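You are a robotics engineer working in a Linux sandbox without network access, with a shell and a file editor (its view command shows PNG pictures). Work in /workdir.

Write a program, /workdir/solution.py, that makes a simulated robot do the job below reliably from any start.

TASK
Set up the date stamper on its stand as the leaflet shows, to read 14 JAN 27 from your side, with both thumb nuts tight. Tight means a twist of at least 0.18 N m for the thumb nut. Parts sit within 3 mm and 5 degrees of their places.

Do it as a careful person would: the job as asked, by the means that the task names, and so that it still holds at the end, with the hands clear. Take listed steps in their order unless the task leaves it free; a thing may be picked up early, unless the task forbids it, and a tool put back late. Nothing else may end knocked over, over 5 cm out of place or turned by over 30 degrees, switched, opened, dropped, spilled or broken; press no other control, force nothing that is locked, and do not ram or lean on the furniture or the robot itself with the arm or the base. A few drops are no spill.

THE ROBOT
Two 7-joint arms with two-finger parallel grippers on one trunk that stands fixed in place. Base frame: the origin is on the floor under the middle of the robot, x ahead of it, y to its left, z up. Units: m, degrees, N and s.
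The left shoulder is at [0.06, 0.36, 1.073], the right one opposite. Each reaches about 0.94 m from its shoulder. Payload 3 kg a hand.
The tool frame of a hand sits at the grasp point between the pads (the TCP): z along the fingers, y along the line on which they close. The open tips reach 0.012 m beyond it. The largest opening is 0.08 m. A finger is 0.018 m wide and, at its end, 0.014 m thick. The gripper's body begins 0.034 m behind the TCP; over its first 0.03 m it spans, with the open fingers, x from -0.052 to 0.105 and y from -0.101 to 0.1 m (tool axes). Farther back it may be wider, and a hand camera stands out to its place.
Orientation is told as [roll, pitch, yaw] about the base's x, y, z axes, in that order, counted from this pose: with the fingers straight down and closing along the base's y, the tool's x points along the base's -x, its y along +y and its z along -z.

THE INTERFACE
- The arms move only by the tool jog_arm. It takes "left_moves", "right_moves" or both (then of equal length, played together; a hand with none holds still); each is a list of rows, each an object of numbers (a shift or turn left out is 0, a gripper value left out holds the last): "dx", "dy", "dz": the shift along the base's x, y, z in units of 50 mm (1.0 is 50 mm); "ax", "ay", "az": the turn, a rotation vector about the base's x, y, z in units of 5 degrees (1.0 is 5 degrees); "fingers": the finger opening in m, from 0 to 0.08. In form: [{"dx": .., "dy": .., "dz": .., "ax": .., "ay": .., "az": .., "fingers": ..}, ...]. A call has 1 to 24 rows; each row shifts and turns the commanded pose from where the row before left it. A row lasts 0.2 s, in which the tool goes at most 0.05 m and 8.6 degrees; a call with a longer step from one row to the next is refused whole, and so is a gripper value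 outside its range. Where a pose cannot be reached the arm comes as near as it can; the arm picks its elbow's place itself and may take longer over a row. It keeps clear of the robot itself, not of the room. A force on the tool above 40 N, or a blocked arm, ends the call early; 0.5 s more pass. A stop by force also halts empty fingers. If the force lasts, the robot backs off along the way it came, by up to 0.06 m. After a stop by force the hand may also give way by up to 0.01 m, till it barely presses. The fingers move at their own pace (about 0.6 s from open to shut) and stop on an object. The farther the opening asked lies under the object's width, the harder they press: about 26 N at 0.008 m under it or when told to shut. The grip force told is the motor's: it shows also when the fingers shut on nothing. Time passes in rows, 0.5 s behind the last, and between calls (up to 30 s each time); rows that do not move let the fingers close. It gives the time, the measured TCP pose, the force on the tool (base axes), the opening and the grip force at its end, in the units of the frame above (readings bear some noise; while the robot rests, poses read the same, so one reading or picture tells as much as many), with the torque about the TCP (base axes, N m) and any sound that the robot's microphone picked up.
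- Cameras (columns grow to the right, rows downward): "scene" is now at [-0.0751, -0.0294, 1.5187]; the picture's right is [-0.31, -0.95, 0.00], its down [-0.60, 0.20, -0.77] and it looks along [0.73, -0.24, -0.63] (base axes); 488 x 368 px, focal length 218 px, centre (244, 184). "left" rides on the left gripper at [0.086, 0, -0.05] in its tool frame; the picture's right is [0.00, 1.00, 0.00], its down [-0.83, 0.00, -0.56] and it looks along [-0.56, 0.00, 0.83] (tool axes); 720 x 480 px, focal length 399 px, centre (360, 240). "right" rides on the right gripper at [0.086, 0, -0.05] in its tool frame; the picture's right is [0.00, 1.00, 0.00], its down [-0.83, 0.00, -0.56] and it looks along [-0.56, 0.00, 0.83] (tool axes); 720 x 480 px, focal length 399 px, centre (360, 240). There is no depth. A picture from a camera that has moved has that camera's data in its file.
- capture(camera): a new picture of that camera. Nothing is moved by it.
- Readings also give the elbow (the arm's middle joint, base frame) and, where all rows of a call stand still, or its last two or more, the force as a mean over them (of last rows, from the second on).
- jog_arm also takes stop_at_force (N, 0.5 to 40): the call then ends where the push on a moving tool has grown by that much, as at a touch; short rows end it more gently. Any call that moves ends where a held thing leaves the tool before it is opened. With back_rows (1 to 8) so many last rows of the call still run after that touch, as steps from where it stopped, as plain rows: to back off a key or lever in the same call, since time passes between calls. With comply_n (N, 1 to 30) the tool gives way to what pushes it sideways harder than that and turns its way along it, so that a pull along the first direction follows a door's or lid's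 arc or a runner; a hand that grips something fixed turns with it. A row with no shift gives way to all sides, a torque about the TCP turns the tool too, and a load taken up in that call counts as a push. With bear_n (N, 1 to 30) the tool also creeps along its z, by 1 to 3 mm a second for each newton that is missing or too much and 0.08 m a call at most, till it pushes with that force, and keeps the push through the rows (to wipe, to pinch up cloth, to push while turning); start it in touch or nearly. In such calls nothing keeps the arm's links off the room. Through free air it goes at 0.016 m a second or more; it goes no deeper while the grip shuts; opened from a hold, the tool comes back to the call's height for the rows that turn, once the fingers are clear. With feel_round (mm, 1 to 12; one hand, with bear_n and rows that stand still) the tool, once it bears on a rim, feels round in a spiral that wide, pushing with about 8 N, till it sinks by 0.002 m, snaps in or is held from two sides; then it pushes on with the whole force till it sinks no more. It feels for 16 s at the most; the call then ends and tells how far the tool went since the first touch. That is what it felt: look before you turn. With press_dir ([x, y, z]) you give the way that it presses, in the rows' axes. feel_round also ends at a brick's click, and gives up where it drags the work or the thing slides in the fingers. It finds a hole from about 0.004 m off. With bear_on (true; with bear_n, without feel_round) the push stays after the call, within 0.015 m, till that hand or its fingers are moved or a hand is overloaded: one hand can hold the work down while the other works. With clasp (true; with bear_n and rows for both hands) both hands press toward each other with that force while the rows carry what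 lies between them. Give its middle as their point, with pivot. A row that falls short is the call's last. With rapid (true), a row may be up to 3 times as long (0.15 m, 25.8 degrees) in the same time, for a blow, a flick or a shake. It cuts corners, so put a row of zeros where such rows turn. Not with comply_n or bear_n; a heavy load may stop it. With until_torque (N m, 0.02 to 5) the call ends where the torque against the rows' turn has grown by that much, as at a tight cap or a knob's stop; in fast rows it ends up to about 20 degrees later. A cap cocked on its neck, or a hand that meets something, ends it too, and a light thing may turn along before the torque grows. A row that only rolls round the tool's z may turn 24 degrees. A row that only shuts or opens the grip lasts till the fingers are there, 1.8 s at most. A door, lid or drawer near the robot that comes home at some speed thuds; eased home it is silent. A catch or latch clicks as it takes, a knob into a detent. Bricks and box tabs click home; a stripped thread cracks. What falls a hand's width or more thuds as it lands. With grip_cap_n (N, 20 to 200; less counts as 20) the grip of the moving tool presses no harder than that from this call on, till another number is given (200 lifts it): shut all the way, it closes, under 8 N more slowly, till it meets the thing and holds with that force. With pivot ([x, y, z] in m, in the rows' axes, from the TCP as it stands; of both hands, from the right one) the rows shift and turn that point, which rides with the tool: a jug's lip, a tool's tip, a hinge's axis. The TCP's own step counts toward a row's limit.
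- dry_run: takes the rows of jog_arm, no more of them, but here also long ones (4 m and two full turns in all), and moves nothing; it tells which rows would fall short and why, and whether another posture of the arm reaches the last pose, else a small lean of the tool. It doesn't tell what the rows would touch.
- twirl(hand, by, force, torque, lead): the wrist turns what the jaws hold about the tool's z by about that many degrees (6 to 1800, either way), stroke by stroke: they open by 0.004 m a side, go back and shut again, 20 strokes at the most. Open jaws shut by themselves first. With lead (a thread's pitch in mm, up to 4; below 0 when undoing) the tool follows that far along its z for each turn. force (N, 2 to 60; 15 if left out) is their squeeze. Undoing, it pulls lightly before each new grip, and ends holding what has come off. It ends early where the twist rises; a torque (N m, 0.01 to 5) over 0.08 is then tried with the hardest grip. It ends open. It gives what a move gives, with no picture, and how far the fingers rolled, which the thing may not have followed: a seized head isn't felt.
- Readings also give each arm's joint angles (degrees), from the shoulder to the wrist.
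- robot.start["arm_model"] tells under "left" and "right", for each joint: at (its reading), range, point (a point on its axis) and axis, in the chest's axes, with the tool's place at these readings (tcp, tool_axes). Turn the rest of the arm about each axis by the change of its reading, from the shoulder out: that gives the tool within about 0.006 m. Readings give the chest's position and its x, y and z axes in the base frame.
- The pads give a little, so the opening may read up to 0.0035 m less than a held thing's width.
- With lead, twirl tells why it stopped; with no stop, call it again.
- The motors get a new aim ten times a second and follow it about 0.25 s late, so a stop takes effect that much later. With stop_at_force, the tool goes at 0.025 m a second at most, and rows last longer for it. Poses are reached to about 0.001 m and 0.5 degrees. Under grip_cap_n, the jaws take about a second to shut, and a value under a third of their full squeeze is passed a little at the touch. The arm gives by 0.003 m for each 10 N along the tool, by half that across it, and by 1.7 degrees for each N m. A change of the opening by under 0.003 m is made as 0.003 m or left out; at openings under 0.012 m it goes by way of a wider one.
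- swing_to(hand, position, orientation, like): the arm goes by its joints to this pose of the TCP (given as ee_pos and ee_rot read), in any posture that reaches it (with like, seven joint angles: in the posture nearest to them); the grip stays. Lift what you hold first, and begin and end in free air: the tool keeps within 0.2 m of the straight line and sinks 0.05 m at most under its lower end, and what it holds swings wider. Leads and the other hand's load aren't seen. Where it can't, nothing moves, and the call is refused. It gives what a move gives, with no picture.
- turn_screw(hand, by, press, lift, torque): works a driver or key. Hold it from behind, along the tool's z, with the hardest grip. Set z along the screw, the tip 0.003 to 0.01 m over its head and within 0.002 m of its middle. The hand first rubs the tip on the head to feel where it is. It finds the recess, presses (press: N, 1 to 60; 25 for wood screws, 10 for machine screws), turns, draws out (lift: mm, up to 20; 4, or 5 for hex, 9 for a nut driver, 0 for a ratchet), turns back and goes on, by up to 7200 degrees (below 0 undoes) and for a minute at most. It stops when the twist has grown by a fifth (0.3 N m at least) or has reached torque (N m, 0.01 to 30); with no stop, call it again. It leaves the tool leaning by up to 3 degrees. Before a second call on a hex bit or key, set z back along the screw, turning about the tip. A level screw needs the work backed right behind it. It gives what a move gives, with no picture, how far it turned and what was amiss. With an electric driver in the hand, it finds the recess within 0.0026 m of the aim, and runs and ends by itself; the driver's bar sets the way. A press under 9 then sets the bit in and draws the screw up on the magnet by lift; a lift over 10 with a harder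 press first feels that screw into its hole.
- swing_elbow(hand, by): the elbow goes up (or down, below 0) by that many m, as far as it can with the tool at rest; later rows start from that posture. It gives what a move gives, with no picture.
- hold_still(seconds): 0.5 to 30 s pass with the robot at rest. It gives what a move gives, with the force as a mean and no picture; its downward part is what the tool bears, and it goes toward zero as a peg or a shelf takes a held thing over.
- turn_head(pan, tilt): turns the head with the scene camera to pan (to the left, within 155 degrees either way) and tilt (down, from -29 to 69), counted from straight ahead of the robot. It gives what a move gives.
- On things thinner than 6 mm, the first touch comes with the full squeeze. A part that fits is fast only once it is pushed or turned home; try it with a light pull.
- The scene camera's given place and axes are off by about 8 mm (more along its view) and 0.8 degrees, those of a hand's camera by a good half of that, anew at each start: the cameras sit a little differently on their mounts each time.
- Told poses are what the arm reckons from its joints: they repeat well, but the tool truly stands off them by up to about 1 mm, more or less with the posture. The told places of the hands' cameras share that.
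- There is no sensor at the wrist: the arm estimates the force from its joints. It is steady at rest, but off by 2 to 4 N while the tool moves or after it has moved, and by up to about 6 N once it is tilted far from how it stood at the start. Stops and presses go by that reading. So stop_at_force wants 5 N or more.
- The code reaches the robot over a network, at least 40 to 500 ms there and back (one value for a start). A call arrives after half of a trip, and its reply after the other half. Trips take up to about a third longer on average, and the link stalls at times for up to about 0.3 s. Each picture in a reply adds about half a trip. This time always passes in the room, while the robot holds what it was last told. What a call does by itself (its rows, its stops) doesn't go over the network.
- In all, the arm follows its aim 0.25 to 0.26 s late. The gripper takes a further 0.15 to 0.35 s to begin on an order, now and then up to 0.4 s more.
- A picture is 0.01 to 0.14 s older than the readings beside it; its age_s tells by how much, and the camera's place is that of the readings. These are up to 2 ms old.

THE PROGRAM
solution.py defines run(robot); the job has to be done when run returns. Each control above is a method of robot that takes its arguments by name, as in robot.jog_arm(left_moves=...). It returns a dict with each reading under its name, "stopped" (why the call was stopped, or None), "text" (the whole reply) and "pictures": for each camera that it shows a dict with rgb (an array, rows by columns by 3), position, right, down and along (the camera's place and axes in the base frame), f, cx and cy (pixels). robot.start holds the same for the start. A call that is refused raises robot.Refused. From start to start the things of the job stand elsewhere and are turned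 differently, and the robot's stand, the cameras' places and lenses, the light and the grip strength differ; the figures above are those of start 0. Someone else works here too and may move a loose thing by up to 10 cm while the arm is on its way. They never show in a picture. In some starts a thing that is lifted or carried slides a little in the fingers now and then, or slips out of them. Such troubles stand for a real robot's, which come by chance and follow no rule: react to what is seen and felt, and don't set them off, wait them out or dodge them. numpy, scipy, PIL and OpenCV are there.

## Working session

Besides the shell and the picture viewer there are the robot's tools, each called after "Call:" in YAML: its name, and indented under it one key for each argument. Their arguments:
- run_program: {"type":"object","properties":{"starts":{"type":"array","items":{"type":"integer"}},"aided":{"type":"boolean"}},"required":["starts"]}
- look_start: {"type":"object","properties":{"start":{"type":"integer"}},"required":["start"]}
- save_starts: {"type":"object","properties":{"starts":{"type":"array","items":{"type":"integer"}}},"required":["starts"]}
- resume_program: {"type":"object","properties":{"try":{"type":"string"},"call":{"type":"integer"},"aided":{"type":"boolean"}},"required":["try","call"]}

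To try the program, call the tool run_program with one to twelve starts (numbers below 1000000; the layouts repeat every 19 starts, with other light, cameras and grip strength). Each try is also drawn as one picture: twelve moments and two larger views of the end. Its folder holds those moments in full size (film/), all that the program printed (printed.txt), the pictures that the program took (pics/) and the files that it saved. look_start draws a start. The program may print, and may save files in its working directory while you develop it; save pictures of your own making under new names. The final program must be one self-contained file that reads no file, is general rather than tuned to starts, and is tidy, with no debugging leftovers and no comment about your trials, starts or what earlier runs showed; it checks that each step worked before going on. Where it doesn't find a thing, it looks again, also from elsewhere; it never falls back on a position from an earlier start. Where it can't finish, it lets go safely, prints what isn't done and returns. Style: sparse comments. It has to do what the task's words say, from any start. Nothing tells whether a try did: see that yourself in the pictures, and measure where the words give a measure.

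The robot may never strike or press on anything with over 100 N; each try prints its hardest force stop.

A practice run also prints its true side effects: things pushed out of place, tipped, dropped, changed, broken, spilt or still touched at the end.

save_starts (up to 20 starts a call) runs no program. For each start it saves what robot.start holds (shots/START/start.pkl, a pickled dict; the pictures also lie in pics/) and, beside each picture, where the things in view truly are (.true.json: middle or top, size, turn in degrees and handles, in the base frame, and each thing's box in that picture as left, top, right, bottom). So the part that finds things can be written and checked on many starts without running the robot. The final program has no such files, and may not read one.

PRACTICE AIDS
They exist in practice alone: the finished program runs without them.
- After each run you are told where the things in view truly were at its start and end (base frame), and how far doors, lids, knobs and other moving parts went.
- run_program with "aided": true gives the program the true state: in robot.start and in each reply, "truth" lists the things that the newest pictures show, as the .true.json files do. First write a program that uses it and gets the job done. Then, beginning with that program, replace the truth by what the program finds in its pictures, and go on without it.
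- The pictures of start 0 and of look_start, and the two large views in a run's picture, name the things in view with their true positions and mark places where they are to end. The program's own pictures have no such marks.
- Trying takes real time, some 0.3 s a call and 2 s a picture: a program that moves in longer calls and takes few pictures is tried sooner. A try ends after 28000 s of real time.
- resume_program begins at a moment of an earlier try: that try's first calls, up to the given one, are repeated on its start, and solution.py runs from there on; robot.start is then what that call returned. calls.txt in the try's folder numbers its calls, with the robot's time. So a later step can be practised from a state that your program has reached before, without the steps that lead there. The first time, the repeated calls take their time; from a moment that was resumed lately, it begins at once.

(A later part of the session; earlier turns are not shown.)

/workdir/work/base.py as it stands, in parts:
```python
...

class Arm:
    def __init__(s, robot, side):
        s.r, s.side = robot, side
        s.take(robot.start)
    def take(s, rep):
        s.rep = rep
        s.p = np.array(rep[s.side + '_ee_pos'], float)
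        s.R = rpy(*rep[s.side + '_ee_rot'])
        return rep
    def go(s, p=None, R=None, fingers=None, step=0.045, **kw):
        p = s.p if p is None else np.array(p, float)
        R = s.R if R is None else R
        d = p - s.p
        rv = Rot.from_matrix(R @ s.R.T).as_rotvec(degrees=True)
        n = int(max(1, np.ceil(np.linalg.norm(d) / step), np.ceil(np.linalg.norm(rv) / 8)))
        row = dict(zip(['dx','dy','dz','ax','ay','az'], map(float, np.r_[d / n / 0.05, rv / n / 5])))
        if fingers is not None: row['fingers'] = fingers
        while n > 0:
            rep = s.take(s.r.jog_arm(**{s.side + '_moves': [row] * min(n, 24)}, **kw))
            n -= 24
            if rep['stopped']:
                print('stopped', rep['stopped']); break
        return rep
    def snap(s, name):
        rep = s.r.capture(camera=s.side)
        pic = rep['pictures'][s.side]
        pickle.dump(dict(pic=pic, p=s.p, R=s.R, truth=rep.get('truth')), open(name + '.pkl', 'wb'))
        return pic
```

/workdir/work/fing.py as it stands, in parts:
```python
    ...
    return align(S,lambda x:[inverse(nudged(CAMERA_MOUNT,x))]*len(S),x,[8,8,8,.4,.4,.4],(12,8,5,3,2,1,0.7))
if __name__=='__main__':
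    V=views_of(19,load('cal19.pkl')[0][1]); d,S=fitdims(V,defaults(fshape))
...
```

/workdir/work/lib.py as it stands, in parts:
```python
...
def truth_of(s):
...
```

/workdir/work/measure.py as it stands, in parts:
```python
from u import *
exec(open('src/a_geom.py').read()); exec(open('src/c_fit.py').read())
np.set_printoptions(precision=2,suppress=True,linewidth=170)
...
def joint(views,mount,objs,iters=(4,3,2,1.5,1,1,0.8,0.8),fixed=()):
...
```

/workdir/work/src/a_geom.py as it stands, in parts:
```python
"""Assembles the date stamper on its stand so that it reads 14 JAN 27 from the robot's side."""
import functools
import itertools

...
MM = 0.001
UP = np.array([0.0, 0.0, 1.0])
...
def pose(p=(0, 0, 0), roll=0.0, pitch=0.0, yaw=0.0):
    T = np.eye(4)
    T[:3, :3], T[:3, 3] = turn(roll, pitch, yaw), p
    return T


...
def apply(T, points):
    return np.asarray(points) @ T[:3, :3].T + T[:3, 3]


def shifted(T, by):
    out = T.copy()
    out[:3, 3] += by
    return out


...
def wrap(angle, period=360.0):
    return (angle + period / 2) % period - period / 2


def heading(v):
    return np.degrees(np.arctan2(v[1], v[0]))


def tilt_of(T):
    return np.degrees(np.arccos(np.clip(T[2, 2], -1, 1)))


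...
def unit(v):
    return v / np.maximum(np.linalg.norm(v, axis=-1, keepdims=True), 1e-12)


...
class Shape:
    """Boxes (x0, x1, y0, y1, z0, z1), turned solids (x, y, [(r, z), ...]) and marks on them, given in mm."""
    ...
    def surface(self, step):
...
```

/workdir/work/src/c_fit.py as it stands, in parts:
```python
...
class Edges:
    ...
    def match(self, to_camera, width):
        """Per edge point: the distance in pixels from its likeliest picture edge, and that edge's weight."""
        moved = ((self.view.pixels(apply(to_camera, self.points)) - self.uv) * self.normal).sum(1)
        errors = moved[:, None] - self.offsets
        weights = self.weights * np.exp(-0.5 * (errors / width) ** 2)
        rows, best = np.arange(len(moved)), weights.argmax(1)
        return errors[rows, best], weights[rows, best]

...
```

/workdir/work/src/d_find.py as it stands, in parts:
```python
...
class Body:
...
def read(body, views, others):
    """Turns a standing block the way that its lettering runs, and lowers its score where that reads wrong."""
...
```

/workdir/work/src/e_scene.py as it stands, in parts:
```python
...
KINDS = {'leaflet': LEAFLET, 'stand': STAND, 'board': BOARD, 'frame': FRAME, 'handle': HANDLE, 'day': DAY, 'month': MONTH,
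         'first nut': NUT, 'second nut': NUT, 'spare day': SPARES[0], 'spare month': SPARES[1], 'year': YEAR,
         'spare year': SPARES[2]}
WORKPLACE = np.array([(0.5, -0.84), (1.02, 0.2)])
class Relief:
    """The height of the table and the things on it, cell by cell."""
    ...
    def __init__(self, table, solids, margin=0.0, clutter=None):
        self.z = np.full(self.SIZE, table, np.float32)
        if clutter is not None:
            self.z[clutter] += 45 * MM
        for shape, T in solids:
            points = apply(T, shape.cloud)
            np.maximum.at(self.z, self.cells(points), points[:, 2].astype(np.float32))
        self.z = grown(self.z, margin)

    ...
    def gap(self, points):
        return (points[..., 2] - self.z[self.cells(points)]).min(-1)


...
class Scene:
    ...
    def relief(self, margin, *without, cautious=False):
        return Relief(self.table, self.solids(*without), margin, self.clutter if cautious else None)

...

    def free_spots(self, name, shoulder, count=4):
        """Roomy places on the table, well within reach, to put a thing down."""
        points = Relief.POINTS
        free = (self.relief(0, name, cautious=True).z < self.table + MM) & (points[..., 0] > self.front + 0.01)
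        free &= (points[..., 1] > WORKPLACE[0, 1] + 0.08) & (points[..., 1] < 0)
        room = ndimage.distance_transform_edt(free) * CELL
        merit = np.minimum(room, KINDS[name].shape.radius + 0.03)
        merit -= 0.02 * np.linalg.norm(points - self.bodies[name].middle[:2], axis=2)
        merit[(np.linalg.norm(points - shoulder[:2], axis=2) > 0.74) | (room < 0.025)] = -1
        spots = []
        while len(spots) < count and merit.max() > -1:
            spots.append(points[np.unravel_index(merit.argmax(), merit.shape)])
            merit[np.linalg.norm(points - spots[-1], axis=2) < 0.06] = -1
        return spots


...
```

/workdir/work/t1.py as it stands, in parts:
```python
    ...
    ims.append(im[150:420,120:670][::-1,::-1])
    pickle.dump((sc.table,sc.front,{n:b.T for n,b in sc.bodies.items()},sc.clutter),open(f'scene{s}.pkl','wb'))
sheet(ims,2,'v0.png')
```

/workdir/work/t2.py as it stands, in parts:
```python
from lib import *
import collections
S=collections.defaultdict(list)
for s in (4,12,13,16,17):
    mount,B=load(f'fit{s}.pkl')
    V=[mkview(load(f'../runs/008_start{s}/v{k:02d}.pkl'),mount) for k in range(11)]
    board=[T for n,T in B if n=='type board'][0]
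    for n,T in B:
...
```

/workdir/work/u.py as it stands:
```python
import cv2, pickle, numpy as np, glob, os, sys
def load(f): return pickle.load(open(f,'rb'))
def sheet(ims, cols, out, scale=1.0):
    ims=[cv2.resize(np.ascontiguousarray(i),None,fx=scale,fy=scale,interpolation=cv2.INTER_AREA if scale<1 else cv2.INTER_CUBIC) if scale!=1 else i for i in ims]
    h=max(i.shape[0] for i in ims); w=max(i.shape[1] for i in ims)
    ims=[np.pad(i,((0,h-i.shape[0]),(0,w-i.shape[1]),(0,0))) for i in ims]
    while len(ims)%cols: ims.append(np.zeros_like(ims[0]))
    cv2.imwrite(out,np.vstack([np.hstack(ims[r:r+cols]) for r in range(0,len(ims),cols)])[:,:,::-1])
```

```bash
cd /workdir/work; cat > src/f_plan.py <<'E'


# ---------------------------------------------------------------- planning grasps

SHOULDER = np.array([0.06, -0.36, 1.073])
FINGER = Shape(plain=[(-9.5, 9.5, 0, 15, -6, 12), (-10, 10, 3, 21, -14, -6), (-11, 11, 6, 29, -34, -14)]).surface(6 * MM)
PALM = Shape(plain=[(-24, 24, -103, 103, -46, -34), (-33, 33, -103, 103, -80, -46), (-54, -33, -16, 16, -82, -42),
                    (66, 111, -21, 21, -77, -38)]).surface(7 * MM)
PALM = PALM[(PALM[:, 2] > -0.076) & ((abs(PALM[:, 1]) < 0.102) | (PALM[:, 2] > -0.05))]
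BALL = unit(np.array([p for p in itertools.product((-1, 0, 1), repeat=3) if p[2] < 0], float))
ANGLES = np.arange(0, 360, 5)
LEAST_GAP = 5 * MM


def wrist_of(tools):
    behind = tools[..., :3, 3] - 0.207 * tools[..., :3, 2]
    inward = SHOULDER - behind
    return behind + 0.088 * unit(inward - (inward * tools[..., :3, 2]).sum(-1, keepdims=True) * tools[..., :3, 2])


def lean_and_yaw(tools):
    """The tool's lean from straight down as a rotation vector, and its yaw within the range of the wrist."""
    axis = np.cross(-UP, tools[..., :3, 2])
    lean = unit(axis) * np.arccos(np.clip(-tools[..., 2, 2], -1, 1))[..., None]
    y = Rotation.from_rotvec(-lean).apply(tools[..., :3, 1])
    outward = tools[..., :3, 3] - 0.207 * tools[..., :3, 2] - SHOULDER
    middle = heading(outward.T) + 45
    off = wrap(heading(y.T) - 90 - middle)
    return lean, middle + off, off


def in_reach(tools):
    return (np.linalg.norm(wrist_of(tools) - SHOULDER, axis=-1) < 0.709) & (abs(lean_and_yaw(tools)[2]) < 146)


def hand_gaps(tools, opening, reliefs, load=np.zeros((0, 3))):
    """For each relief and pose of the tool, by how much the hand and its load pass over."""
    finger = FINGER + (0, opening / 2, 0)
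    points = np.r_[PALM, finger, finger * (1, -1, 1), load].astype(np.float32)
    gaps = []
    for some in np.array_split(tools, len(tools) // 300 + 1):
        placed = points @ some[:, :3, :3].transpose(0, 2, 1).astype(np.float32) + some[:, None, :3, 3].astype(np.float32)
        placed = np.concatenate([placed, wrist_of(some)[:, None] + 0.075 * BALL], 1, dtype=np.float32)
        cells = Relief.cells(placed)
        gaps.append([(placed[..., 2] - relief.z[cells]).min(-1) for relief in reliefs])
    return np.concatenate(gaps, 1)


class Grasps:
    """Poses of the tool in a thing's frame: all round each axis on which the fingers may close.

    An axis is (the pads' middle in mm, roll, yaw, width in mm, cost of assembling with it held from straight above)."""

    def __init__(self, setback, axes):
        rows = [(pose(np.multiply(middle, MM), roll=roll, yaw=yaw) @ TOOL_DOWN @ pose(yaw=flip) @ pose(pitch=angle)
                 @ pose((0, 0, -setback * MM)), width * MM, np.inf if angle else cost)
                for middle, roll, yaw, width, cost in axes for flip in (0, 180) for angle in ANGLES]
        self.poses, self.widths, self.final = map(np.array, zip(*rows))

    def costs(self, places, reliefs, refused):
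        """The cost of each grasp on the thing at each of the places."""
        tools = np.array(places)[:, None] @ self.poses
        costs = np.full(tools.shape[:2], np.inf)
        usable = (tools[..., 2, 2] < -0.4) & (abs(tools[..., 2, 1]) < 0.2)
        for T in refused:
            usable &= (abs(tools[..., :3, :3] - T[:3, :3]).max((2, 3)) > 0.15) | (abs(tools[..., :3, 3] - T[:3, 3]).max(2) > 0.03)
        if usable.any():
            usable[usable] = in_reach(tools[usable])
        for width in np.unique(self.widths):
            chosen = usable & (self.widths == width)
            if chosen.any():
                tight, wide = hand_gaps(tools[chosen], width + 2 * LEAST_GAP, reliefs)
                lean = np.degrees(np.arccos(np.clip(-tools[chosen][:, 2, 2], -1, 1)))
                costs[chosen] = np.where(tight > 1.2 * MM, lean / 15 + 2 * (wide < 0) + np.clip(1 - tight / 0.005, 0, 1), np.inf)
        return costs

    def turned(self, steps):
        """For each grasp, the one that lies so many steps farther round its axis."""
        return np.roll(np.arange(len(self.poses)).reshape(-1, len(ANGLES)), -steps, 1).ravel()


def block_grasps(length):
    return Grasps(7.4, [((0, 0, 24.6), 0, 0, 20.7, 0), ((0, 0, 24.6), 0, 90, length, np.inf), ((0, 0, 15.5), 90, 0, 31, np.inf)])


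GRASPS = {
    FRAME: Grasps(8, [((x, 0, 7), 0, 0, 40, abs(x) / 10) for x in (0, -15, 15, -30, 30)]),
    DAY: block_grasps(21.6), MONTH: block_grasps(30.7), YEAR: block_grasps(21.6),
    HANDLE: Grasps(5, [((0, 0, 40), 0, yaw, 31.6, abs(yaw - 90) / 45) for yaw in range(0, 180, 30)]),
    NUT: Grasps(9.1, [((0, 0, 8.4), 0, yaw, 26, 0) for yaw in range(0, 180, 15)] + [((0, 0, 6.2), 90, 0, 12.4, np.inf)])}


def resting_places(scene, name, rests, relief):
    shape, places = KINDS[name].shape, []
    for spot, (rest, period), half in itertools.product(scene.free_spots(name, SHOULDER), rests, (0, 180)):
        if period == 360 or not half:
            rest = rest @ pose(yaw=half)
            rest = shifted(rest, (*-apply(rest, shape.middle)[:2], 0))
            places += [pose((*spot, scene.table), yaw=yaw) @ rest for yaw in range(0, 360, 30)]
    skins = [apply(T, shape.skin) for T in places]
    return [T for T, skin in zip(places, skins) if relief.gap(skin) > -MM and skin[:, 0].min() > scene.front]


def plan_move(scene, name, goals, refused):
    """The next move that brings a thing to one of the goals, by way of other places on the table where it must.

    Gives the grasp, its width, and either the goal's number or (where the thing will rest, the tool's pose there)."""
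    body = scene.bodies[name]
    grasps = GRASPS[body.kind]
    reliefs = scene.relief(2 * MM, name), scene.relief(8 * MM, name, cautious=True)
    here = grasps.costs([body.T], reliefs, refused)[0]
    there = grasps.costs(goals, reliefs, refused) + grasps.final
    total = here + there.min(0)
    if np.isfinite(total).any():
        g = total.argmin()
        return grasps.poses[g], grasps.widths[g], there[:, g].argmin(), None
    for rests in body.kind.rests[:1], body.kind.rests:
        places = resting_places(scene, name, rests, reliefs[1])
        if not places:
            continue
        taking = grasps.costs(places, reliefs, refused)
        # A thing that is let go a little off its rest settles by itself.
        leaving = np.array([taking[:, grasps.turned(steps)] + 2 * abs(steps) for steps in range(-2, 3)])
        onward = there.min(0)
        for _ in range(3):
            via = leaving + (taking + onward).min(1)[:, None] + 10
            onward = np.minimum(onward, via.min((0, 1)))
        total = here + via.min((0, 1))
        if np.isfinite(total).any():
            g = total.argmin()
            steps, p = np.unravel_index(via[..., g].argmin(), via.shape[:2])
            return grasps.poses[g], grasps.widths[g], None, (places[p], places[p] @ grasps.poses[grasps.turned(steps - 2)[g]])
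    return None
E
cat > src/h_job.py <<'E'


# ---------------------------------------------------------------- the job

# Each part's base, its seat on that, and how far it sinks from the first touch to the seat.
SEATS = {'frame': ('stand', (0, 0, 29), 6), 'day': ('frame', (-29.5, 0, -4.3), 18.3), 'month': ('frame', (0, 0, -4.3), 18.3),
         'year': ('frame', (29.5, 0, -4.3), 18.3), 'handle': ('frame', (0, 0, 26.7), 17.3),
         'first nut': ('frame', (-60, 0, 32.3), 11.7), 'second nut': ('frame', (60, 0, 32.3), 11.7)}


def seats_of(name):
    turns = {FRAME: (0, 180), HANDLE: (0, 180), NUT: range(0, 360, 15)}.get(KINDS[name], (0,))
    return [pose(np.multiply(SEATS[name][1], MM), yaw=yaw) for yaw in turns]
E
cat > t3.py <<'E'
from lib import *
import re
rows=open('layouts.txt').read().split('--- ')[1:]
LEAF={2:(.838,-.3095),4:(.824,-.2576),13:(.839,-.374)}
def scene_of(s):
    sc=Scene(); sc.front=0.6 if s==12 else 0.55; seen=set()
    for l in rows[s].split('\n')[1:]:
        m=re.match(r'\s+([a-z ]+) (\[.*?\]) (\[.*?\]) (\S+) (\d+)',l)
        if not m: continue
        n,c,sz,yaw,tilt=m[1],eval(m[2]),eval(m[3]),float(m[4]),int(m[5])
        n={'stamp stand':'stand','type frame':'frame','stamp handle':'handle','type board':'board','thumb nut':'first nut'}.get(n,n.replace(' block',''))
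        if n in sc.bodies: n='second nut' if 'nut' in n else 'spare '+n
        if n in KINDS: sc.bodies[n]=Body(KINDS[n],pose((c[0],c[1],0.738 if c[2]==0.753 else 0.73),yaw=yaw))
    if os.path.exists(f'scene{s}.pkl'):
        sc.table,sc.front,B,sc.clutter=load(f'scene{s}.pkl'); sc.bodies={n:Body(KINDS[n],T) for n,T in B.items()}
    else:
        t=[t for t in truth_of(s) if 'leaflet' in t['name'] and t['centre'][1]<0]
        if t: t=t[0]; sc.bodies['leaflet']=Body(LEAFLET,pose((t['centre'][0]-0.0965,t['centre'][1],0.73),yaw=t['yaw'])@LEAFLET.rests[0][0])
        else: print('no leaflet',{t['name'] for t in truth_of(s)})
    return sc
if __name__=='__main__':
  print(len(PALM),len(FINGER))
  for s in range(19):
    sc=scene_of(s); out=[]; t=time.time()
    for name in SEATS:
        base=sc.bodies[SEATS[name][0]]
        if base.T[1,0]>0: base.T=base.T@pose(yaw=180)
        for k in range(4):
            goals=[base.T@S for S in seats_of(name)]
            r=plan_move(sc,name,goals,[])
            if r is None: out.append(name+' NONE'); sc.bodies[name].T=goals[0]; break
            G,w,gi,via=r; tool=sc.bodies[name].T@G
            if gi is not None: sc.bodies[name].T=goals[gi]; break
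            out.append(f'{name} lean {180-tilt_of(tool):.0f} yaw {lean_and_yaw(tool)[1]:.0f} -> {via[0][:2,3]} rest {tilt_of(via[0]):.0f} lean {180-tilt_of(via[1]):.0f};'); sc.bodies[name].T=via[0]
    print(s,f'{time.time()-t:.1f}s',*out)
E
python3 t3.py
```

```text
1433 182
no leaflet {'pressing arm', 'year block', 'pin rest', 'type board', 'day block', 'stamp handle', 'hinge pin', 'thumb nut', 'stamp stand', 'timer knob', 'type frame', 'month block'}
0 1.2s
no leaflet {'pressing arm', 'year block', 'pin rest', 'type board', 'day block', 'stamp handle', 'hinge pin', 'thumb nut', 'stamp stand', 'timer knob', 'type frame', 'month block'}
1 1.5s day lean 30 yaw 167 -> [ 0.69 -0.23] rest 0 lean 30;
2 1.7s month lean 45 yaw 166 -> [ 0.62 -0.23] rest 0 lean 45; year lean 15 yaw 70 -> [ 0.68 -0.23] rest 0 lean 15;
no leaflet {'pressing arm', 'year block', 'day block', 'stamp handle', 'thumb nut', 'stamp stand', 'type frame', 'month block'}
3 1.3s year lean 15 yaw 169 -> [ 0.74 -0.06] rest 0 lean 15;
4 3.9s month NONE year NONE
no leaflet {'pressing arm', 'year block', 'day block', 'stamp handle', 'thumb nut', 'stamp stand', 'type frame', 'month block'}
5 1.1s
no leaflet {'pressing arm', 'year block', 'pin rest', 'type board', 'day block', 'stamp handle', 'hinge pin', 'thumb nut', 'stamp stand', 'timer knob', 'type frame', 'month block'}
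6 1.1s
no leaflet {'pressing arm', 'year block', 'pin rest', 'type board', 'day block', 'stamp handle', 'hinge pin', 'thumb nut', 'stamp stand', 'timer knob', 'type frame', 'month block'}
7 1.3s month lean 15 yaw -29 -> [ 0.64 -0.23] rest 0 lean 15;
no leaflet {'pressing arm', 'year block', 'pin rest', 'type board', 'day block', 'stamp handle', 'hinge pin', 'thumb nut', 'stamp stand', 'timer knob', 'type frame', 'month block'}
8 1.6s day lean 0 yaw -82 -> [ 0.66 -0.23] rest 0 lean 0; month lean 0 yaw 169 -> [ 0.78 -0.23] rest 0 lean 0; year lean 10 yaw 36 -> [ 0.79 -0.22] rest 0 lean 10;
no leaflet {'pressing arm', 'year block', 'pin rest', 'type board', 'day block', 'stamp handle', 'hinge pin', 'thumb nut', 'stamp stand', 'timer knob', 'type frame', 'month block'}
9 1.2s year lean 20 yaw 191 -> [ 0.68 -0.22] rest 0 lean 20;
no leaflet {'pressing arm', 'year block', 'pin rest', 'type board', 'day block', 'stamp handle', 'hinge pin', 'thumb nut', 'stamp stand', 'timer knob', 'type frame', 'month block'}
10 2.4s month NONE
no leaflet {'pressing arm', 'year block', 'pin rest', 'type board', 'day block', 'stamp handle', 'hinge pin', 'thumb nut', 'stamp stand', 'timer knob', 'type frame', 'month block'}
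11 1.9s day lean 15 yaw 169 -> [ 0.79 -0.22] rest 0 lean 15; handle lean 5 yaw -46 -> [ 0.68 -0.65] rest 0 lean 5;
12 1.0s
13 2.0s day lean 20 yaw 209 -> [ 0.69 -0.49] rest 0 lean 20; month lean 0 yaw -11 -> [ 0.69 -0.49] rest 0 lean 0; year lean 15 yaw -52 -> [ 0.69 -0.49] rest 0 lean 15;
no leaflet {'pressing arm', 'year block', 'pin rest', 'type board', 'day block', 'stamp handle', 'hinge pin', 'thumb nut', 'stamp stand', 'timer knob', 'type frame', 'month block'}
14 1.3s day lean 30 yaw 169 -> [ 0.68 -0.23] rest 0 lean 30;
no leaflet {'pressing arm', 'year block', 'pin rest', 'type board', 'day block', 'stamp handle', 'hinge pin', 'thumb nut', 'stamp stand', 'timer knob', 'type frame', 'month block'}
15 1.4s month lean 40 yaw 189 -> [ 0.64 -0.32] rest 0 lean 40;
16 2.1s handle NONE
17 2.8s month NONE handle lean 15 yaw 24 -> [ 0.76 -0.59] rest 0 lean 15;
no leaflet {'pressing arm', 'year block', 'pin rest', 'type board', 'day block', 'stamp handle', 'hinge pin', 'thumb nut', 'stamp stand', 'timer knob', 'type frame', 'month block'}
18 1.8s month lean 20 yaw 191 -> [ 0.68 -0.21] rest 0 lean 20; year lean 0 yaw 4 -> [ 0.68 -0.2 ] rest 0 lean 0;
```

```bash
cd /workdir/work; grep -l -i "leaflet\|sheet" ../shots/*/pics/*.true.json | head -3; python3 - <<'E'
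import json
j=json.load(open('/workdir/shots/10/pics/'+sorted(__import__('os').listdir('/workdir/shots/10/pics'))[-1]))
print(type(j), [t['name'] for t in j] if isinstance(j,list) else j.keys())
E
cat > t4.py <<'E'
from t3 import *
for s,name in ((4,'month'),(4,'year'),(10,'month'),(16,'handle'),(17,'month')):
    sc=scene_of(s); b=sc.bodies[name]; gr=GRASPS[b.kind]
    rel=sc.relief(2*MM,name),sc.relief(8*MM,name,cautious=True)
    c=gr.costs([b.T],rel,[])[0]; print(s,name,b.T[:3,3],heading(b.T[:,0]),np.isfinite(c).sum())
    tools=b.T@gr.poses; ok=(tools[:,2,2]<-0.4)&(abs(tools[:,2,1])<0.2)
    out=[]
    for g in np.where(ok)[0]:
        T=tools[g]; d=np.linalg.norm(wrist_of(T)-SHOULDER); gap=hand_gaps(T[None],gr.widths[g]+0.01,rel)[0,0]
        if d<0.72 and gap>-0.006 and g%2==0: out.append(f'g{g} lean {180-tilt_of(T):.0f} camz {T[2,0]:.1f} off {lean_and_yaw(T)[2]:.0f} d {d:.3f} gap {gap*1000:.1f};')
    print(*out[:24])
E
python3 t4.py
```

```text
<class 'dict'> dict_keys(['time_s', 'things'])
4 month [ 0.78 -0.18  0.74] -22.5627460633619 1
g96 lean 37 camz 0.6 off 93 d 0.611 gap -0.4;
4 year [0.79 0.03 0.73] 48.78988312517269 0
g150 lean 30 camz 0.5 off 59 d 0.719 gap 15.9; g152 lean 40 camz 0.6 off 56 d 0.717 gap 15.0; g154 lean 50 camz 0.8 off 55 d 0.717 gap 14.4; g282 lean 30 camz -0.5 off -121 d 0.719 gap 8.4;
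no leaflet {'hinge pin', 'stamp handle', 'timer knob', 'type frame', 'year block', 'day block', 'type board', 'pressing arm', 'pin rest', 'thumb nut', 'month block', 'stamp stand'}
10 month [0.82 0.02 0.73] -44.0 0
g212 lean 20 camz -0.3 off -24 d 0.713 gap 14.7; g220 lean 20 camz 0.3 off 156 d 0.713 gap 17.0; g222 lean 30 camz 0.5 off 157 d 0.694 gap 15.9; g224 lean 40 camz 0.6 off 158 d 0.682 gap 15.0; g226 lean 50 camz 0.8 off 159 d 0.677 gap 7.0; g228 lean 60 camz 0.9 off 160 d 0.677 gap -2.1;
16 handle [ 0.91 -0.58  0.73] 62.53527760180549 0

17 month [ 0.84 -0.01  0.73] -70.46525571055312 0
```

```bash
cd /workdir; grep -rl "0\.995" --include=*.json --include=*.txt . | head -5; python3 - <<'E'
import pickle,glob,json
d=pickle.load(open('shots/10/start.pkl','rb')); print(d.keys())
names=set()
for f in glob.glob('shots/*/pics/*.true.json'):
    for t in json.load(open(f))['things']: names.add(t['name'])
print(names)
for k in range(8):
    print({t['name'] for t in pickle.load(open(f'runs/008_start17/v{k:02d}.pkl','rb'))['truth']}-names)
a=d['arm_model']['right']; print(a)
E
```

```text
dict_keys(['stopped', 'text', 'clock', 'left_ee_pos', 'left_ee_rot', 'left_force', 'left_wrist_torque', 'left_grip_width', 'left_finger_force', 'left_joint angles', 'left_elbow', 'right_ee_pos', 'right_ee_rot', 'right_force', 'right_wrist_torque', 'right_grip_width', 'right_finger_force', 'right_joint angles', 'right_elbow', 'chest position', 'chest axes', 'head pan, tilt', 'pictures', 'arm_model'])
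{'type frame', 'month block', 'timer knob', 'thumb nut', 'pin rest', 'stamp handle', 'pressing arm', 'hinge pin', 'year block', 'day block', 'stamp stand', 'type board'}
{'leaflet', 'strip rest', 'heating strip'}
{'leaflet', 'strip rest', 'heating strip'}
{'leaflet', 'heating strip'}
{'leaflet', 'strip rest', 'heating strip'}
{'leaflet', 'heating strip'}
{'leaflet', 'strip rest', 'heating strip'}
{'leaflet', 'strip rest', 'heating strip'}
{'leaflet', 'strip rest', 'heating strip'}
{'at': [-11.35, -22.96, -0.13, 143.92, -0.06, 58.97, -11.47], 'range': [[-164.0, 164.0], [-99.0, 99.0], [-164.0, 164.0], [6.0, 174.0], [-164.0, 164.0], [-33.0, 179.0], [-209.0, 119.0]], 'point': [[0.06, -0.36, 0.0], [0.06, -0.36, 0.0], [-0.0608, -0.3357, 0.291], [0.0136, -0.3509, 0.3232], [0.3779, -0.4247, 0.1963], [0.3779, -0.4247, 0.1963], [0.4643, -0.4422, 0.0894]], 'axis': [[0.0, 0.0, 1.0], [0.1969, 0.9804, 0.0], [-0.3824, 0.0768, 0.9208], [0.199, 0.98, 0.0009], [0.8404, -0.1702, -0.5145], [0.1984, 0.9801, 0.0], [0.0011, -0.0002, -1.0]], 'slides': [False, False, False, False, False, False, False], 'tcp': [0.4644, -0.4422, -0.0106], 'tool_axes': [[-1.0, -0.0005, -0.0011], [-0.0005, 1.0, -0.0002], [0.0011, -0.0002, -1.0]]}
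```

```bash
cd /workdir; python3 - <<'E'
import pickle
for s in (2,4,12,13,16,17):
    seen=[]
    for k in range(11):
        for t in pickle.load(open(f'runs/008_start{s}/v{k:02d}.pkl','rb'))['truth']:
            if t['name'] in('leaflet','strip rest') and t not in seen: seen.append(t)
    print(s,[(t['name'],t['centre'],t['size'],t['yaw']) for t in seen])
E
cd work; python3 - <<'E'
from u import *
sheet([load(f'../runs/008_start{s}/v{k:02d}.pkl')['pic']['rgb'][::-1,::-1] for s in (13,17) for k in (3,4)],2,'v0.png',0.8)
E
```

```text
2 [('strip rest', [0.62, 0.455, 0.738], [0.15, 0.04, 0.016], -90.0), ('leaflet', [0.934, -0.31, 0.863], [0.42, 0.193, 0.265], -90.0)]
4 [('strip rest', [0.62, 0.455, 0.738], [0.15, 0.04, 0.016], -90.0), ('leaflet', [0.92, -0.253, 0.863], [0.42, 0.193, 0.265], -88.0)]
12 [('leaflet', [0.984, -0.36, 0.863], [0.42, 0.193, 0.265], -90.0)]
13 [('leaflet', [0.934, -0.375, 0.863], [0.42, 0.193, 0.265], -89.0), ('strip rest', [0.62, 0.405, 0.738], [0.15, 0.04, 0.016], -90.0)]
16 [('strip rest', [0.62, 0.455, 0.738], [0.15, 0.04, 0.016], -90.0), ('leaflet', [0.918, -0.275, 0.863], [0.42, 0.193, 0.265], -92.0)]
17 [('strip rest', [0.62, 0.455, 0.738], [0.15, 0.04, 0.016], -90.0), ('leaflet', [0.895, -0.287, 0.863], [0.42, 0.193, 0.265], -90.0)]
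```

View /workdir/work/v0.png

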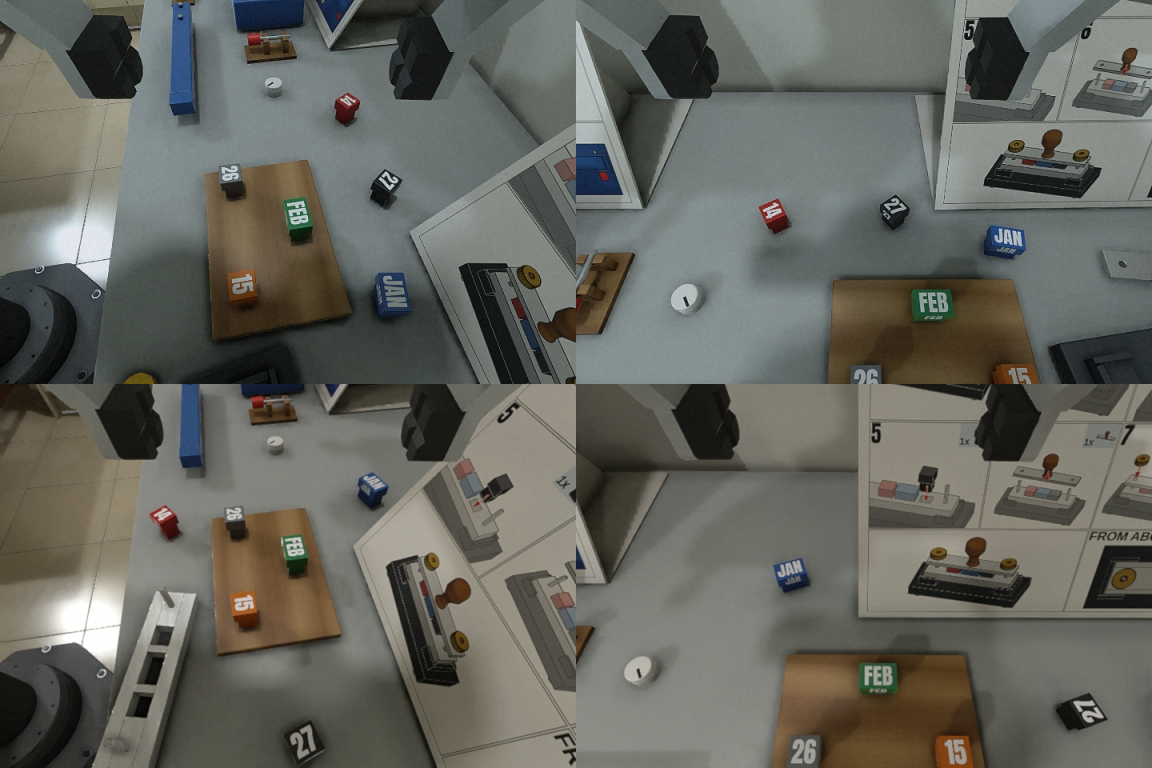

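```bash
cd /workdir/work; python3 - <<'E'
p='src/f_plan.py'; s=open(p).read()
s=s.replace("SHOULDER = np.array([0.06, -0.36, 1.073])\n","")
old=s[s.index("def wrist_of"):s.index("class Grasps")]
new='''class Arm:
    """What an arm can reach, and how far its hand stays from things."""

    def __init__(self, side):
        self.side, self.sign = side, 1 if side == 'left' else -1
        self.shoulder = np.array([0.06, 0.36 * self.sign, 1.073])
        self.refused = []

    def wrist(self, tools):
        z = tools[..., :3, 2]
        behind = tools[..., :3, 3] - 0.207 * z
        inward = self.shoulder - behind
        return behind + 0.088 * unit(inward - (inward * z).sum(-1, keepdims=True) * z)

    def angles(self, tools):
        """The tool's lean from straight down as a rotation vector, its yaw, and that from the middle of its range."""
        z = tools[..., :3, 2]
        lean = unit(np.cross(-UP, z)) * np.arccos(np.clip(-z[..., 2:], -1, 1))
        middle = heading((tools[..., :3, 3] - 0.207 * z - self.shoulder).T) - 45 * self.sign
        off = wrap(heading(Rotation.from_rotvec(-lean).apply(tools[..., :3, 1]).T) - 90 - middle)
        return lean, middle + off, off

    def strain(self, tools):
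        """0 where a pose is easily reached, growing toward the arm's limits and endless beyond."""
        stretch, off = np.linalg.norm(self.wrist(tools) - self.shoulder, axis=-1), abs(self.angles(tools)[2])
        strain = np.maximum(stretch - 0.695, 0) / 0.006 + np.maximum(off - 135, 0) / 8
        strain[(stretch > 0.717) | (off > 157)] = np.inf
        for T in self.refused:
            strain[(abs(tools[:, :3, :3] - T[:3, :3]).max((1, 2)) < 0.13) & (abs(tools[:, :3, 3] - T[:3, 3]).max(1) < 0.03)] = np.inf
        return strain

    def gaps(self, tools, opening, reliefs, load=np.zeros((0, 3))):
        """For each relief and pose of the tool, by how much the hand and its load pass over."""
        finger = FINGER + (0, opening / 2, 0)
        points = np.r_[PALM, finger, finger * (1, -1, 1), load].astype(np.float32)
        gaps = []
        for some in np.array_split(tools.astype(np.float32), len(tools) // 300 + 1):
            placed = points @ some[:, :3, :3].transpose(0, 2, 1) + some[:, None, :3, 3]
            placed = np.concatenate([placed, self.wrist(some)[:, None] + 0.07 * BALL], 1, dtype=np.float32)
            cells = Relief.cells(placed)
            gaps.append([(placed[..., 2] - relief.z[cells]).min(-1) for relief in reliefs])
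        return np.concatenate(gaps, 1)

    def path(self, start, end, step=0.045, turn_step=8.0):
        """Poses from start (left out) to end, turning the way that the wrist allows."""
        a, b = [np.r_[T[:3, 3], np.degrees(lean), yaw] for T in (start, end) for lean, yaw, _ in [self.angles(T)]]
        count = max(np.linalg.norm((b - a)[:3]) / step, 1.15 * np.linalg.norm((b - a)[3:]) / turn_step, 1)
        poses = []
        for x in np.linspace(a, b, int(np.ceil(count)) + 1)[1:]:
            T = pose(x[:3], yaw=x[6]) @ TOOL_DOWN
            T[:3, :3] = Rotation.from_rotvec(x[3:6], degrees=True).as_matrix() @ T[:3, :3]
            poses.append(T)
        return poses


'''
s=s.replace(old,new)
old=s[s.index("    def costs("):s.index("    def turned(")]
new='''    def costs(self, arm, places, reliefs):
        """The cost of each grasp on the thing at each of the places."""
        tools = np.array(places)[:, None] @ self.poses
        costs = np.full(tools.shape[:2], np.inf)
        usable = (tools[..., 2, 2] < -0.4) & (abs(tools[..., 2, 1]) < 0.2)
        if usable.any():
            costs[usable] = arm.strain(tools[usable]) + np.degrees(np.arccos(np.clip(-tools[usable][:, 2, 2], -1, 1))) / 15
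        for width in np.unique(self.widths):
            chosen = np.isfinite(costs) & (self.widths == width)
            if chosen.any():
                tight, wide = arm.gaps(tools[chosen], width + 2 * LEAST_GAP, reliefs)
                costs[chosen] += np.where(tight > 1.2 * MM, 2 * (wide < 0) + np.clip(1 - tight / 0.005, 0, 1), np.inf)
        return costs

'''
s=s.replace(old,new)
s=s.replace("for yaw in range(0, 180, 30)]),","for yaw in range(0, 180, 10)]),")
old=s[s.index("def resting_places"):]
new='''Move = collections.namedtuple('Move', 'cost arm grasp width place tool seat')


def resting_places(scene, name, arms, rests, relief):
    shape, places = KINDS[name].shape, []
    spots = scene.free_spots(name, [arm.shoulder for arm in arms])
    for spot, (rest, period), half in itertools.product(spots, rests, (0, 180)):
        if period == 360 or not half:
            rest = rest @ pose(yaw=half)
            rest = shifted(rest, (*-apply(rest, shape.middle)[:2], 0))
            places += [pose((*spot, scene.table), yaw=yaw) @ rest for yaw in range(0, 360, 30)]
    skins = [apply(T, shape.skin) for T in places]
    return [T for T, skin in zip(places, skins) if relief.gap(skin) > -MM and skin[:, 0].min() > scene.front]


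def plan_move(scene, name, base, seats, main, helper):
    """The next move that brings a part to one of its seats, by way of other places on the table where it must."""
    body = scene.bodies[name]
    grasps = GRASPS[body.kind]
    reliefs = scene.relief(2 * MM, name), scene.relief(8 * MM, name, cautious=True)
    goals = [base.T @ seat for seat in seats]
    here = {arm: grasps.costs(arm, [body.T], reliefs)[0] for arm in (main, helper)}
    there = grasps.costs(main, goals, reliefs) + grasps.final
    total = here[main] + there
    if np.isfinite(total).any():
        k, g = np.unravel_index(total.argmin(), total.shape)
        return Move(total.min(), main, grasps.poses[g], grasps.widths[g], goals[k], goals[k] @ grasps.poses[g], seats[k])
    for rests in body.kind.rests[:1], body.kind.rests:
        moves = []
        for arm in main, helper:
            places = resting_places(scene, name, {main, arm}, rests, reliefs[1]) if np.isfinite(here[arm]).any() else []
            if not places:
                continue
            taking = grasps.costs(main, places, reliefs)
            onward = there.min(0)
            for giver in main, main, arm:
                leaving = taking if giver is main else grasps.costs(giver, places, reliefs) + 3
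                # A thing that is let go a little off its rest settles by itself.
                via = np.array([leaving[:, grasps.turned(steps)] + 2 * abs(steps) for steps in range(-2, 3)])
                via += (taking + onward).min(1)[:, None] + 10
                onward = np.minimum(onward, via.min((0, 1)))
            total = via + here[arm]
            steps, k, g = np.unravel_index(total.argmin(), total.shape)
            tool = places[k] @ grasps.poses[grasps.turned(steps - 2)[g]]
            moves.append(Move(total.min(), arm, grasps.poses[g], grasps.widths[g], places[k], tool, None))
        if any(np.isfinite(move.cost) for move in moves):
            return min(moves, key=lambda move: move.cost)
    return None
'''
s=s.replace(old,new)
open(p,'w').write(s)
p='src/a_geom.py'; s=open(p).read()
s=s.replace("import functools\n","import collections\nimport functools\n"); open(p,'w').write(s)
p='src/e_scene.py'; s=open(p).read()
s=s.replace("def free_spots(self, name, shoulder, count=4):","def free_spots(self, name, shoulders, count=4):")
s=s.replace('''        merit[(np.linalg.norm(points - shoulder[:2], axis=2) > 0.74) | (room < 0.025)] = -1
''','''        merit[room < 0.025] = -1
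        for shoulder in shoulders:
            merit[np.linalg.norm(points - shoulder[:2], axis=2) > (0.74 if shoulder[1] < 0 else 0.84)] = -1
''')
s=s.replace("& (points[..., 1] < 0)\n","\n").replace("WORKPLACE[0, 1] + 0.08) \n","WORKPLACE[0, 1] + 0.08)\n").replace("free &= (points[..., 1] > WORKPLACE[0, 1] + 0.08)\n","free &= points[..., 1] > WORKPLACE[0, 1] + 0.08\n")
s=s.replace('''        for shape, T in solids:
            points = apply(T, shape.cloud)''','''        # To the left lies another workplace, which is kept clear of.
        self.z += (self.POINTS[..., 1] > 0.14) * np.clip(1.8 * (self.POINTS[..., 0] - 0.79), 0.02, 0.27)
        for shape, T in solids:
            points = apply(T, shape.cloud)''')
open(p,'w').write(s)
p='t3.py'; s=open(p).read()
s=s.replace("else: print('no leaflet',{t['name'] for t in truth_of(s)})","else: sc.bodies['leaflet']=Body(LEAFLET,pose((0.835,-0.31,0.73),yaw=-90)@LEAFLET.rests[0][0])")
s=s[:s.index("        for k in range(4):")]+'''        for k in range(4):
            m=plan_move(sc,name,base,seats_of(name),R,L)
            if m is None: out.append(name+' NONE'); sc.bodies[name].T=base.T@seats_of(name)[0]; break
            tool=sc.bodies[name].T@m.grasp; sc.bodies[name].T=m.place
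            if m.seat is not None: break
            out.append(f'{name} {m.arm.side} c{m.cost:.0f} lean {180-tilt_of(tool):.0f} yaw {m.arm.angles(tool)[1]:.0f} -> {m.place[:2,3]} rest {tilt_of(m.place):.0f} lean {180-tilt_of(m.tool):.0f};')
    print(s,f'{time.time()-t:.1f}s',*out)
'''
s=s.replace("if __name__","R,L=Arm('right'),Arm('left')\nif __name__")
open(p,'w').write(s)
E
python3 t3.py
```

```text
1433 182
0 1.4s day right c12 lean 10 yaw -38 -> [ 0.66 -0.23] rest 0 lean 10;
1 1.6s day right c18 lean 35 yaw 167 -> [0.68 0.04] rest 0 lean 35;
2 1.9s month right c19 lean 45 yaw 166 -> [ 0.62 -0.23] rest 0 lean 45; year right c16 lean 20 yaw 70 -> [0.68 0.04] rest 0 lean 20;
3 1.6s year right c16 lean 20 yaw 169 -> [ 0.74 -0.06] rest 0 lean 20;
4 1.5s month NONE year left c17 lean 10 yaw -41 -> [0.68 0.04] rest 0 lean 10;
5 1.7s day right c11 lean 5 yaw 2 -> [ 0.75 -0.09] rest 0 lean 5; year right c17 lean 30 yaw 133 -> [ 0.77 -0.15] rest 0 lean 30;
6 1.1s
7 1.6s month right c14 lean 25 yaw -29 -> [0.68 0.05] rest 0 lean 25;
8 2.5s day right c11 lean 0 yaw -82 -> [ 0.66 -0.23] rest 0 lean 0; month right c11 lean 0 yaw -11 -> [0.68 0.05] rest 0 lean 0; year right c16 lean 15 yaw 216 -> [0.68 0.04] rest 0 lean 15;
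9 1.8s frame NONE year right c17 lean 30 yaw 191 -> [0.67 0.06] rest 0 lean 30;
10 1.5s month left c19 lean 20 yaw -44 -> [0.68 0.05] rest 0 lean 20;
11 2.9s day right c13 lean 20 yaw 169 -> [0.62 0.04] rest 0 lean 20; year right c15 lean 15 yaw -44 -> [ 0.78 -0.22] rest 0 lean 15; handle right c11 lean 10 yaw -46 -> [ 0.68 -0.65] rest 0 lean 10;
12 0.9s
13 2.2s day right c14 lean 25 yaw 29 -> [ 0.71 -0.  ] rest 0 lean 25; month right c11 lean 0 yaw -11 -> [ 0.71 -0.  ] rest 0 lean 0; year right c16 lean 15 yaw -52 -> [ 0.71 -0.01] rest 0 lean 15;
14 1.9s day right c15 lean 35 yaw 169 -> [0.68 0.04] rest 0 lean 35; year right c18 lean 40 yaw 137 -> [ 0.68 -0.23] rest 0 lean 40;
15 1.7s month right c18 lean 40 yaw 189 -> [0.68 0.05] rest 0 lean 40;
16 1.2s handle NONE
17 2.1s month NONE handle right c12 lean 15 yaw 24 -> [ 0.76 -0.59] rest 0 lean 15;
18 2.7s frame NONE month right c16 lean 25 yaw 191 -> [0.66 0.07] rest 0 lean 25; year right c15 lean 0 yaw 4 -> [0.66 0.07] rest 0 lean 0;
```

```bash
cd /workdir/work; cat > t4.py <<'E'
from t3 import *
for s,name in ((4,'month'),(16,'handle'),(17,'month')):
  sc=scene_of(s); b=sc.bodies[name]; gr=GRASPS[b.kind]
  rel=sc.relief(2*MM,name),sc.relief(8*MM,name,cautious=True)
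  for arm in R,L:
    c=gr.costs(arm,[b.T],rel)[0]; print(s,name,arm.side,b.T[:3,3],heading(b.T[:,0]),np.isfinite(c).sum())
    tools=b.T@gr.poses; ok=(tools[:,2,2]<-0.3)&(abs(tools[:,2,1])<0.2)
    out=[]
    for g in np.where(ok)[0]:
        T=tools[g]; d=np.linalg.norm(arm.wrist(T)-arm.shoulder); gap=arm.gaps(T[None],gr.widths[g]+0.01,rel)[0,0]
        out.append((max((d-0.717)*2,0.0012-gap),f'g{g} lean {180-tilt_of(T):.0f} close {heading(T[:,1]):.0f} camz {T[2,0]:.1f} off {arm.angles(T)[2]:.0f} d {d:.3f} gap {gap*1000:.1f};'))
    print(*[o[1] for o in sorted(out)[:6]],sep='\n')
E
python3 t4.py
```

```text
4 month right [ 0.78 -0.18  0.74] -22.5627460633619 1
g95 lean 32 close -113 camz 0.5 off 94 d 0.616 gap 2.1;
g96 lean 37 close -113 camz 0.6 off 93 d 0.611 gap -0.4;
g97 lean 42 close -113 camz 0.7 off 92 d 0.607 gap -4.3;
g52 lean 17 close 67 camz -0.3 off -83 d 0.640 gap -7.4;
g98 lean 47 close -113 camz 0.7 off 92 d 0.604 gap -8.3;
g94 lean 27 close -113 camz 0.5 off 95 d 0.623 gap -8.4;
4 month left [ 0.78 -0.18  0.74] -22.5627460633619 0
g99 lean 52 close -113 camz 0.8 off -118 d 0.750 gap -12.4;
g100 lean 57 close -113 camz 0.8 off -118 d 0.750 gap -16.6;
g46 lean 47 close 67 camz -0.7 off 62 d 0.750 gap -59.9;
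g98 lean 47 close -113 camz 0.7 off -118 d 0.750 gap -8.3;
g45 lean 52 close 67 camz -0.8 off 62 d 0.750 gap -66.5;
g101 lean 62 close -113 camz 0.9 off -117 d 0.752 gap -20.8;
16 handle right [ 0.91 -0.58  0.73] 62.53527760180549 0
g2027 lean 55 close -67 camz 0.8 off 180 d 0.709 gap 22.7;
g2028 lean 60 close -67 camz 0.9 off -180 d 0.708 gap 16.7;
g2026 lean 50 close -67 camz 0.8 off 179 d 0.711 gap 28.2;
g2029 lean 65 close -67 camz 0.9 off -179 d 0.707 gap 10.9;
g2030 lean 70 close -67 camz 0.9 off -179 d 0.707 gap 5.3;
g2025 lean 45 close -67 camz 0.7 off 179 d 0.715 gap -0.7;
16 handle left [ 0.91 -0.58  0.73] 62.53527760180549 0
g1309 lean 65 close -117 camz 0.9 off -111 d 1.072 gap -158.7;
g1427 lean 65 close 63 camz -0.9 off 69 d 1.072 gap -158.7;
g733 lean 65 close -157 camz 0.9 off -158 d 1.072 gap -231.0;
g851 lean 65 close 23 camz -0.9 off 22 d 1.072 gap -231.0;
g997 lean 55 close 33 camz -0.8 off 34 d 1.072 gap -223.3;
g875 lean 55 close -147 camz 0.8 off -146 d 1.072 gap -223.3;
17 month right [ 0.84 -0.01  0.73] -70.46525571055312 0
g228 lean 60 close -70 camz 0.9 off 129 d 0.689 gap -39.9;
g227 lean 55 close -70 camz 0.8 off 129 d 0.685 gap -42.3;
g229 lean 65 close -70 camz 0.9 off 129 d 0.694 gap -43.5;
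g230 lean 70 close -70 camz 0.9 off 129 d 0.697 gap -47.7;
g206 lean 50 close 110 camz -0.8 off -51 d 0.683 gap -48.0;
g226 lean 50 close -70 camz 0.8 off 129 d 0.683 gap -48.0;
17 month left [ 0.84 -0.01  0.73] -70.46525571055312 0
g81 lean 45 close -160 camz 0.7 off 172 d 0.710 gap 14.6;
g82 lean 50 close -160 camz 0.8 off 171 d 0.707 gap 14.4;
g83 lean 55 close -160 camz 0.8 off 170 d 0.706 gap 8.7;
g80 lean 40 close -160 camz 0.6 off 172 d 0.714 gap 15.0;
g84 lean 60 close -160 camz 0.9 off 169 d 0.705 gap 2.5;
g79 lean 35 close -160 camz 0.6 off 173 d 0.718 gap 15.4;
```

```bash
cd /workdir/work; python3 - <<'E'
p='src/f_plan.py'; s=open(p).read()
old=s[s.index("    def angles(self"):s.index("    def strain(self")]
new='''    def twist(self, tools):
        """About how far the last joint stands from the middle of its range."""
        inward = self.wrist(tools) - tools[..., :3, 3]
        return wrap(heading([(inward * tools[..., :3, k]).sum(-1) for k in (0, 1)]) + 45 * self.sign)

    def angles(self, tool):
        """The tool's lean from straight down as a rotation vector, and its yaw within the range of the last joint."""
        lean = unit(np.cross(-UP, tool[:3, 2])) * (180 - tilt_of(tool))
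        rough = heading(tool[:3, 3] - self.shoulder) - 45 * self.sign + self.twist(tool)
        yaw = heading(Rotation.from_rotvec(-lean, degrees=True).apply(tool[:3, 1])) - 90
        return np.r_[lean, rough + wrap(yaw - rough)]

'''
s=s.replace(old,new).replace("abs(self.angles(tools)[2])","abs(self.twist(tools))")
s=s.replace("[np.r_[T[:3, 3], np.degrees(lean), yaw] for T in (start, end) for lean, yaw, _ in [self.angles(T)]]","[np.r_[T[:3, 3], self.angles(T)] for T in (start, end)]")
open(p,'w').write(s)
E
sed -i 's/m.arm.angles(tool)\[1\]/m.arm.angles(tool)[3]/' t3.py; sed -i 's/arm.angles(T)\[2\]/arm.twist(T)/; s/\[:6\]/[:3]/' t4.py
cat >> t4.py <<'E'
print(R.twist(pose((.6,-.36,.8),yaw=100)@TOOL_DOWN),L.twist(pose((.6,.36,.8),yaw=-100)@TOOL_DOWN),R.angles(pose((.6,-.36,.8),yaw=200)@TOOL_DOWN))
sc=scene_of(4); name='month'; gr=GRASPS[MONTH]; rel=sc.relief(2*MM,name),sc.relief(8*MM,name,cautious=True)
for r in MONTH.rests:
    P=resting_places(sc,name,[R],[r],rel[1]); c=gr.costs(R,P,rel); print(len(P),np.where(np.isfinite(c).any(0))[0][:70])
E
python3 t4.py
```

```text
4 month right [ 0.78 -0.18  0.74] -22.5627460633619 1
g95 lean 32 close -113 camz 0.5 off 84 d 0.616 gap 2.1;
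g96 lean 37 close -113 camz 0.6 off 79 d 0.611 gap -0.4;
g97 lean 42 close -113 camz 0.7 off 74 d 0.607 gap -4.3;
4 month left [ 0.78 -0.18  0.74] -22.5627460633619 0
g99 lean 52 close -113 camz 0.8 off -97 d 0.750 gap -12.4;
g100 lean 57 close -113 camz 0.8 off -88 d 0.750 gap -16.6;
g46 lean 47 close 67 camz -0.7 off 76 d 0.750 gap -59.9;
16 handle right [ 0.91 -0.58  0.73] 62.53527760180549 3
g2027 lean 55 close -67 camz 0.8 off -151 d 0.709 gap 22.7;
g2028 lean 60 close -67 camz 0.9 off -145 d 0.708 gap 16.7;
g2026 lean 50 close -67 camz 0.8 off -158 d 0.711 gap 28.2;
16 handle left [ 0.91 -0.58  0.73] 62.53527760180549 0
g1309 lean 65 close -117 camz 0.9 off -72 d 1.072 gap -158.7;
g1427 lean 65 close 63 camz -0.9 off 108 d 1.072 gap -158.7;
g733 lean 65 close -157 camz 0.9 off 163 d 1.072 gap -231.0;
17 month right [ 0.84 -0.01  0.73] -70.46525571055312 0
g228 lean 60 close -70 camz 0.9 off 109 d 0.689 gap -39.9;
g227 lean 55 close -70 camz 0.8 off 117 d 0.685 gap -42.3;
g229 lean 65 close -70 camz 0.9 off 90 d 0.694 gap -43.5;
17 month left [ 0.84 -0.01  0.73] -70.46525571055312 4
g81 lean 45 close -160 camz 0.7 off 153 d 0.710 gap 14.6;
g82 lean 50 close -160 camz 0.8 off 148 d 0.707 gap 14.4;
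g83 lean 55 close -160 camz 0.8 off 143 d 0.706 gap 8.7;
55.0 -55.000000000000014 [ -0.   0.   0. 200.]
48 [  0   1   2   3   4   5   6   7   8   9  10  11  12  66  67  68  69  70  71  72  73  74  75  76  77  78  79  80  81  82  83  84 138 139 140 141 142 143 144 145 146 147
 148 149 150 151 152 153 154 155 156 210 211 212 213 214 215 216 217 218 219 220 221 222 223 224 225 226 227 228]
96 [155 156 157 158 159 160 161 162 163 164 165 166 167 168 169 195 196 197 198 199 200 201 202 203 204 205 206 207 208 209 227 228 229 230 231 232 233 234 235 236 237 238
 239 240 241 267 268 269 270 271 272 273 274 275 276 277 278 279 280 281]
96 [ 11  12  13  14  15  16  17  18  19  20  21  22  23  24  25  26  27  50  51  52  53  54  55  56  57  58  59  60  61  62  63  64  65  66  83  84  85  86  87  88  89  90
  91  92  93  94  95  96  97  98  99 122 123 124 125 126 127 128 129 130 131 132 133 134 135 136 137 138 301 302]
48 [ 36 108 180 252]
```

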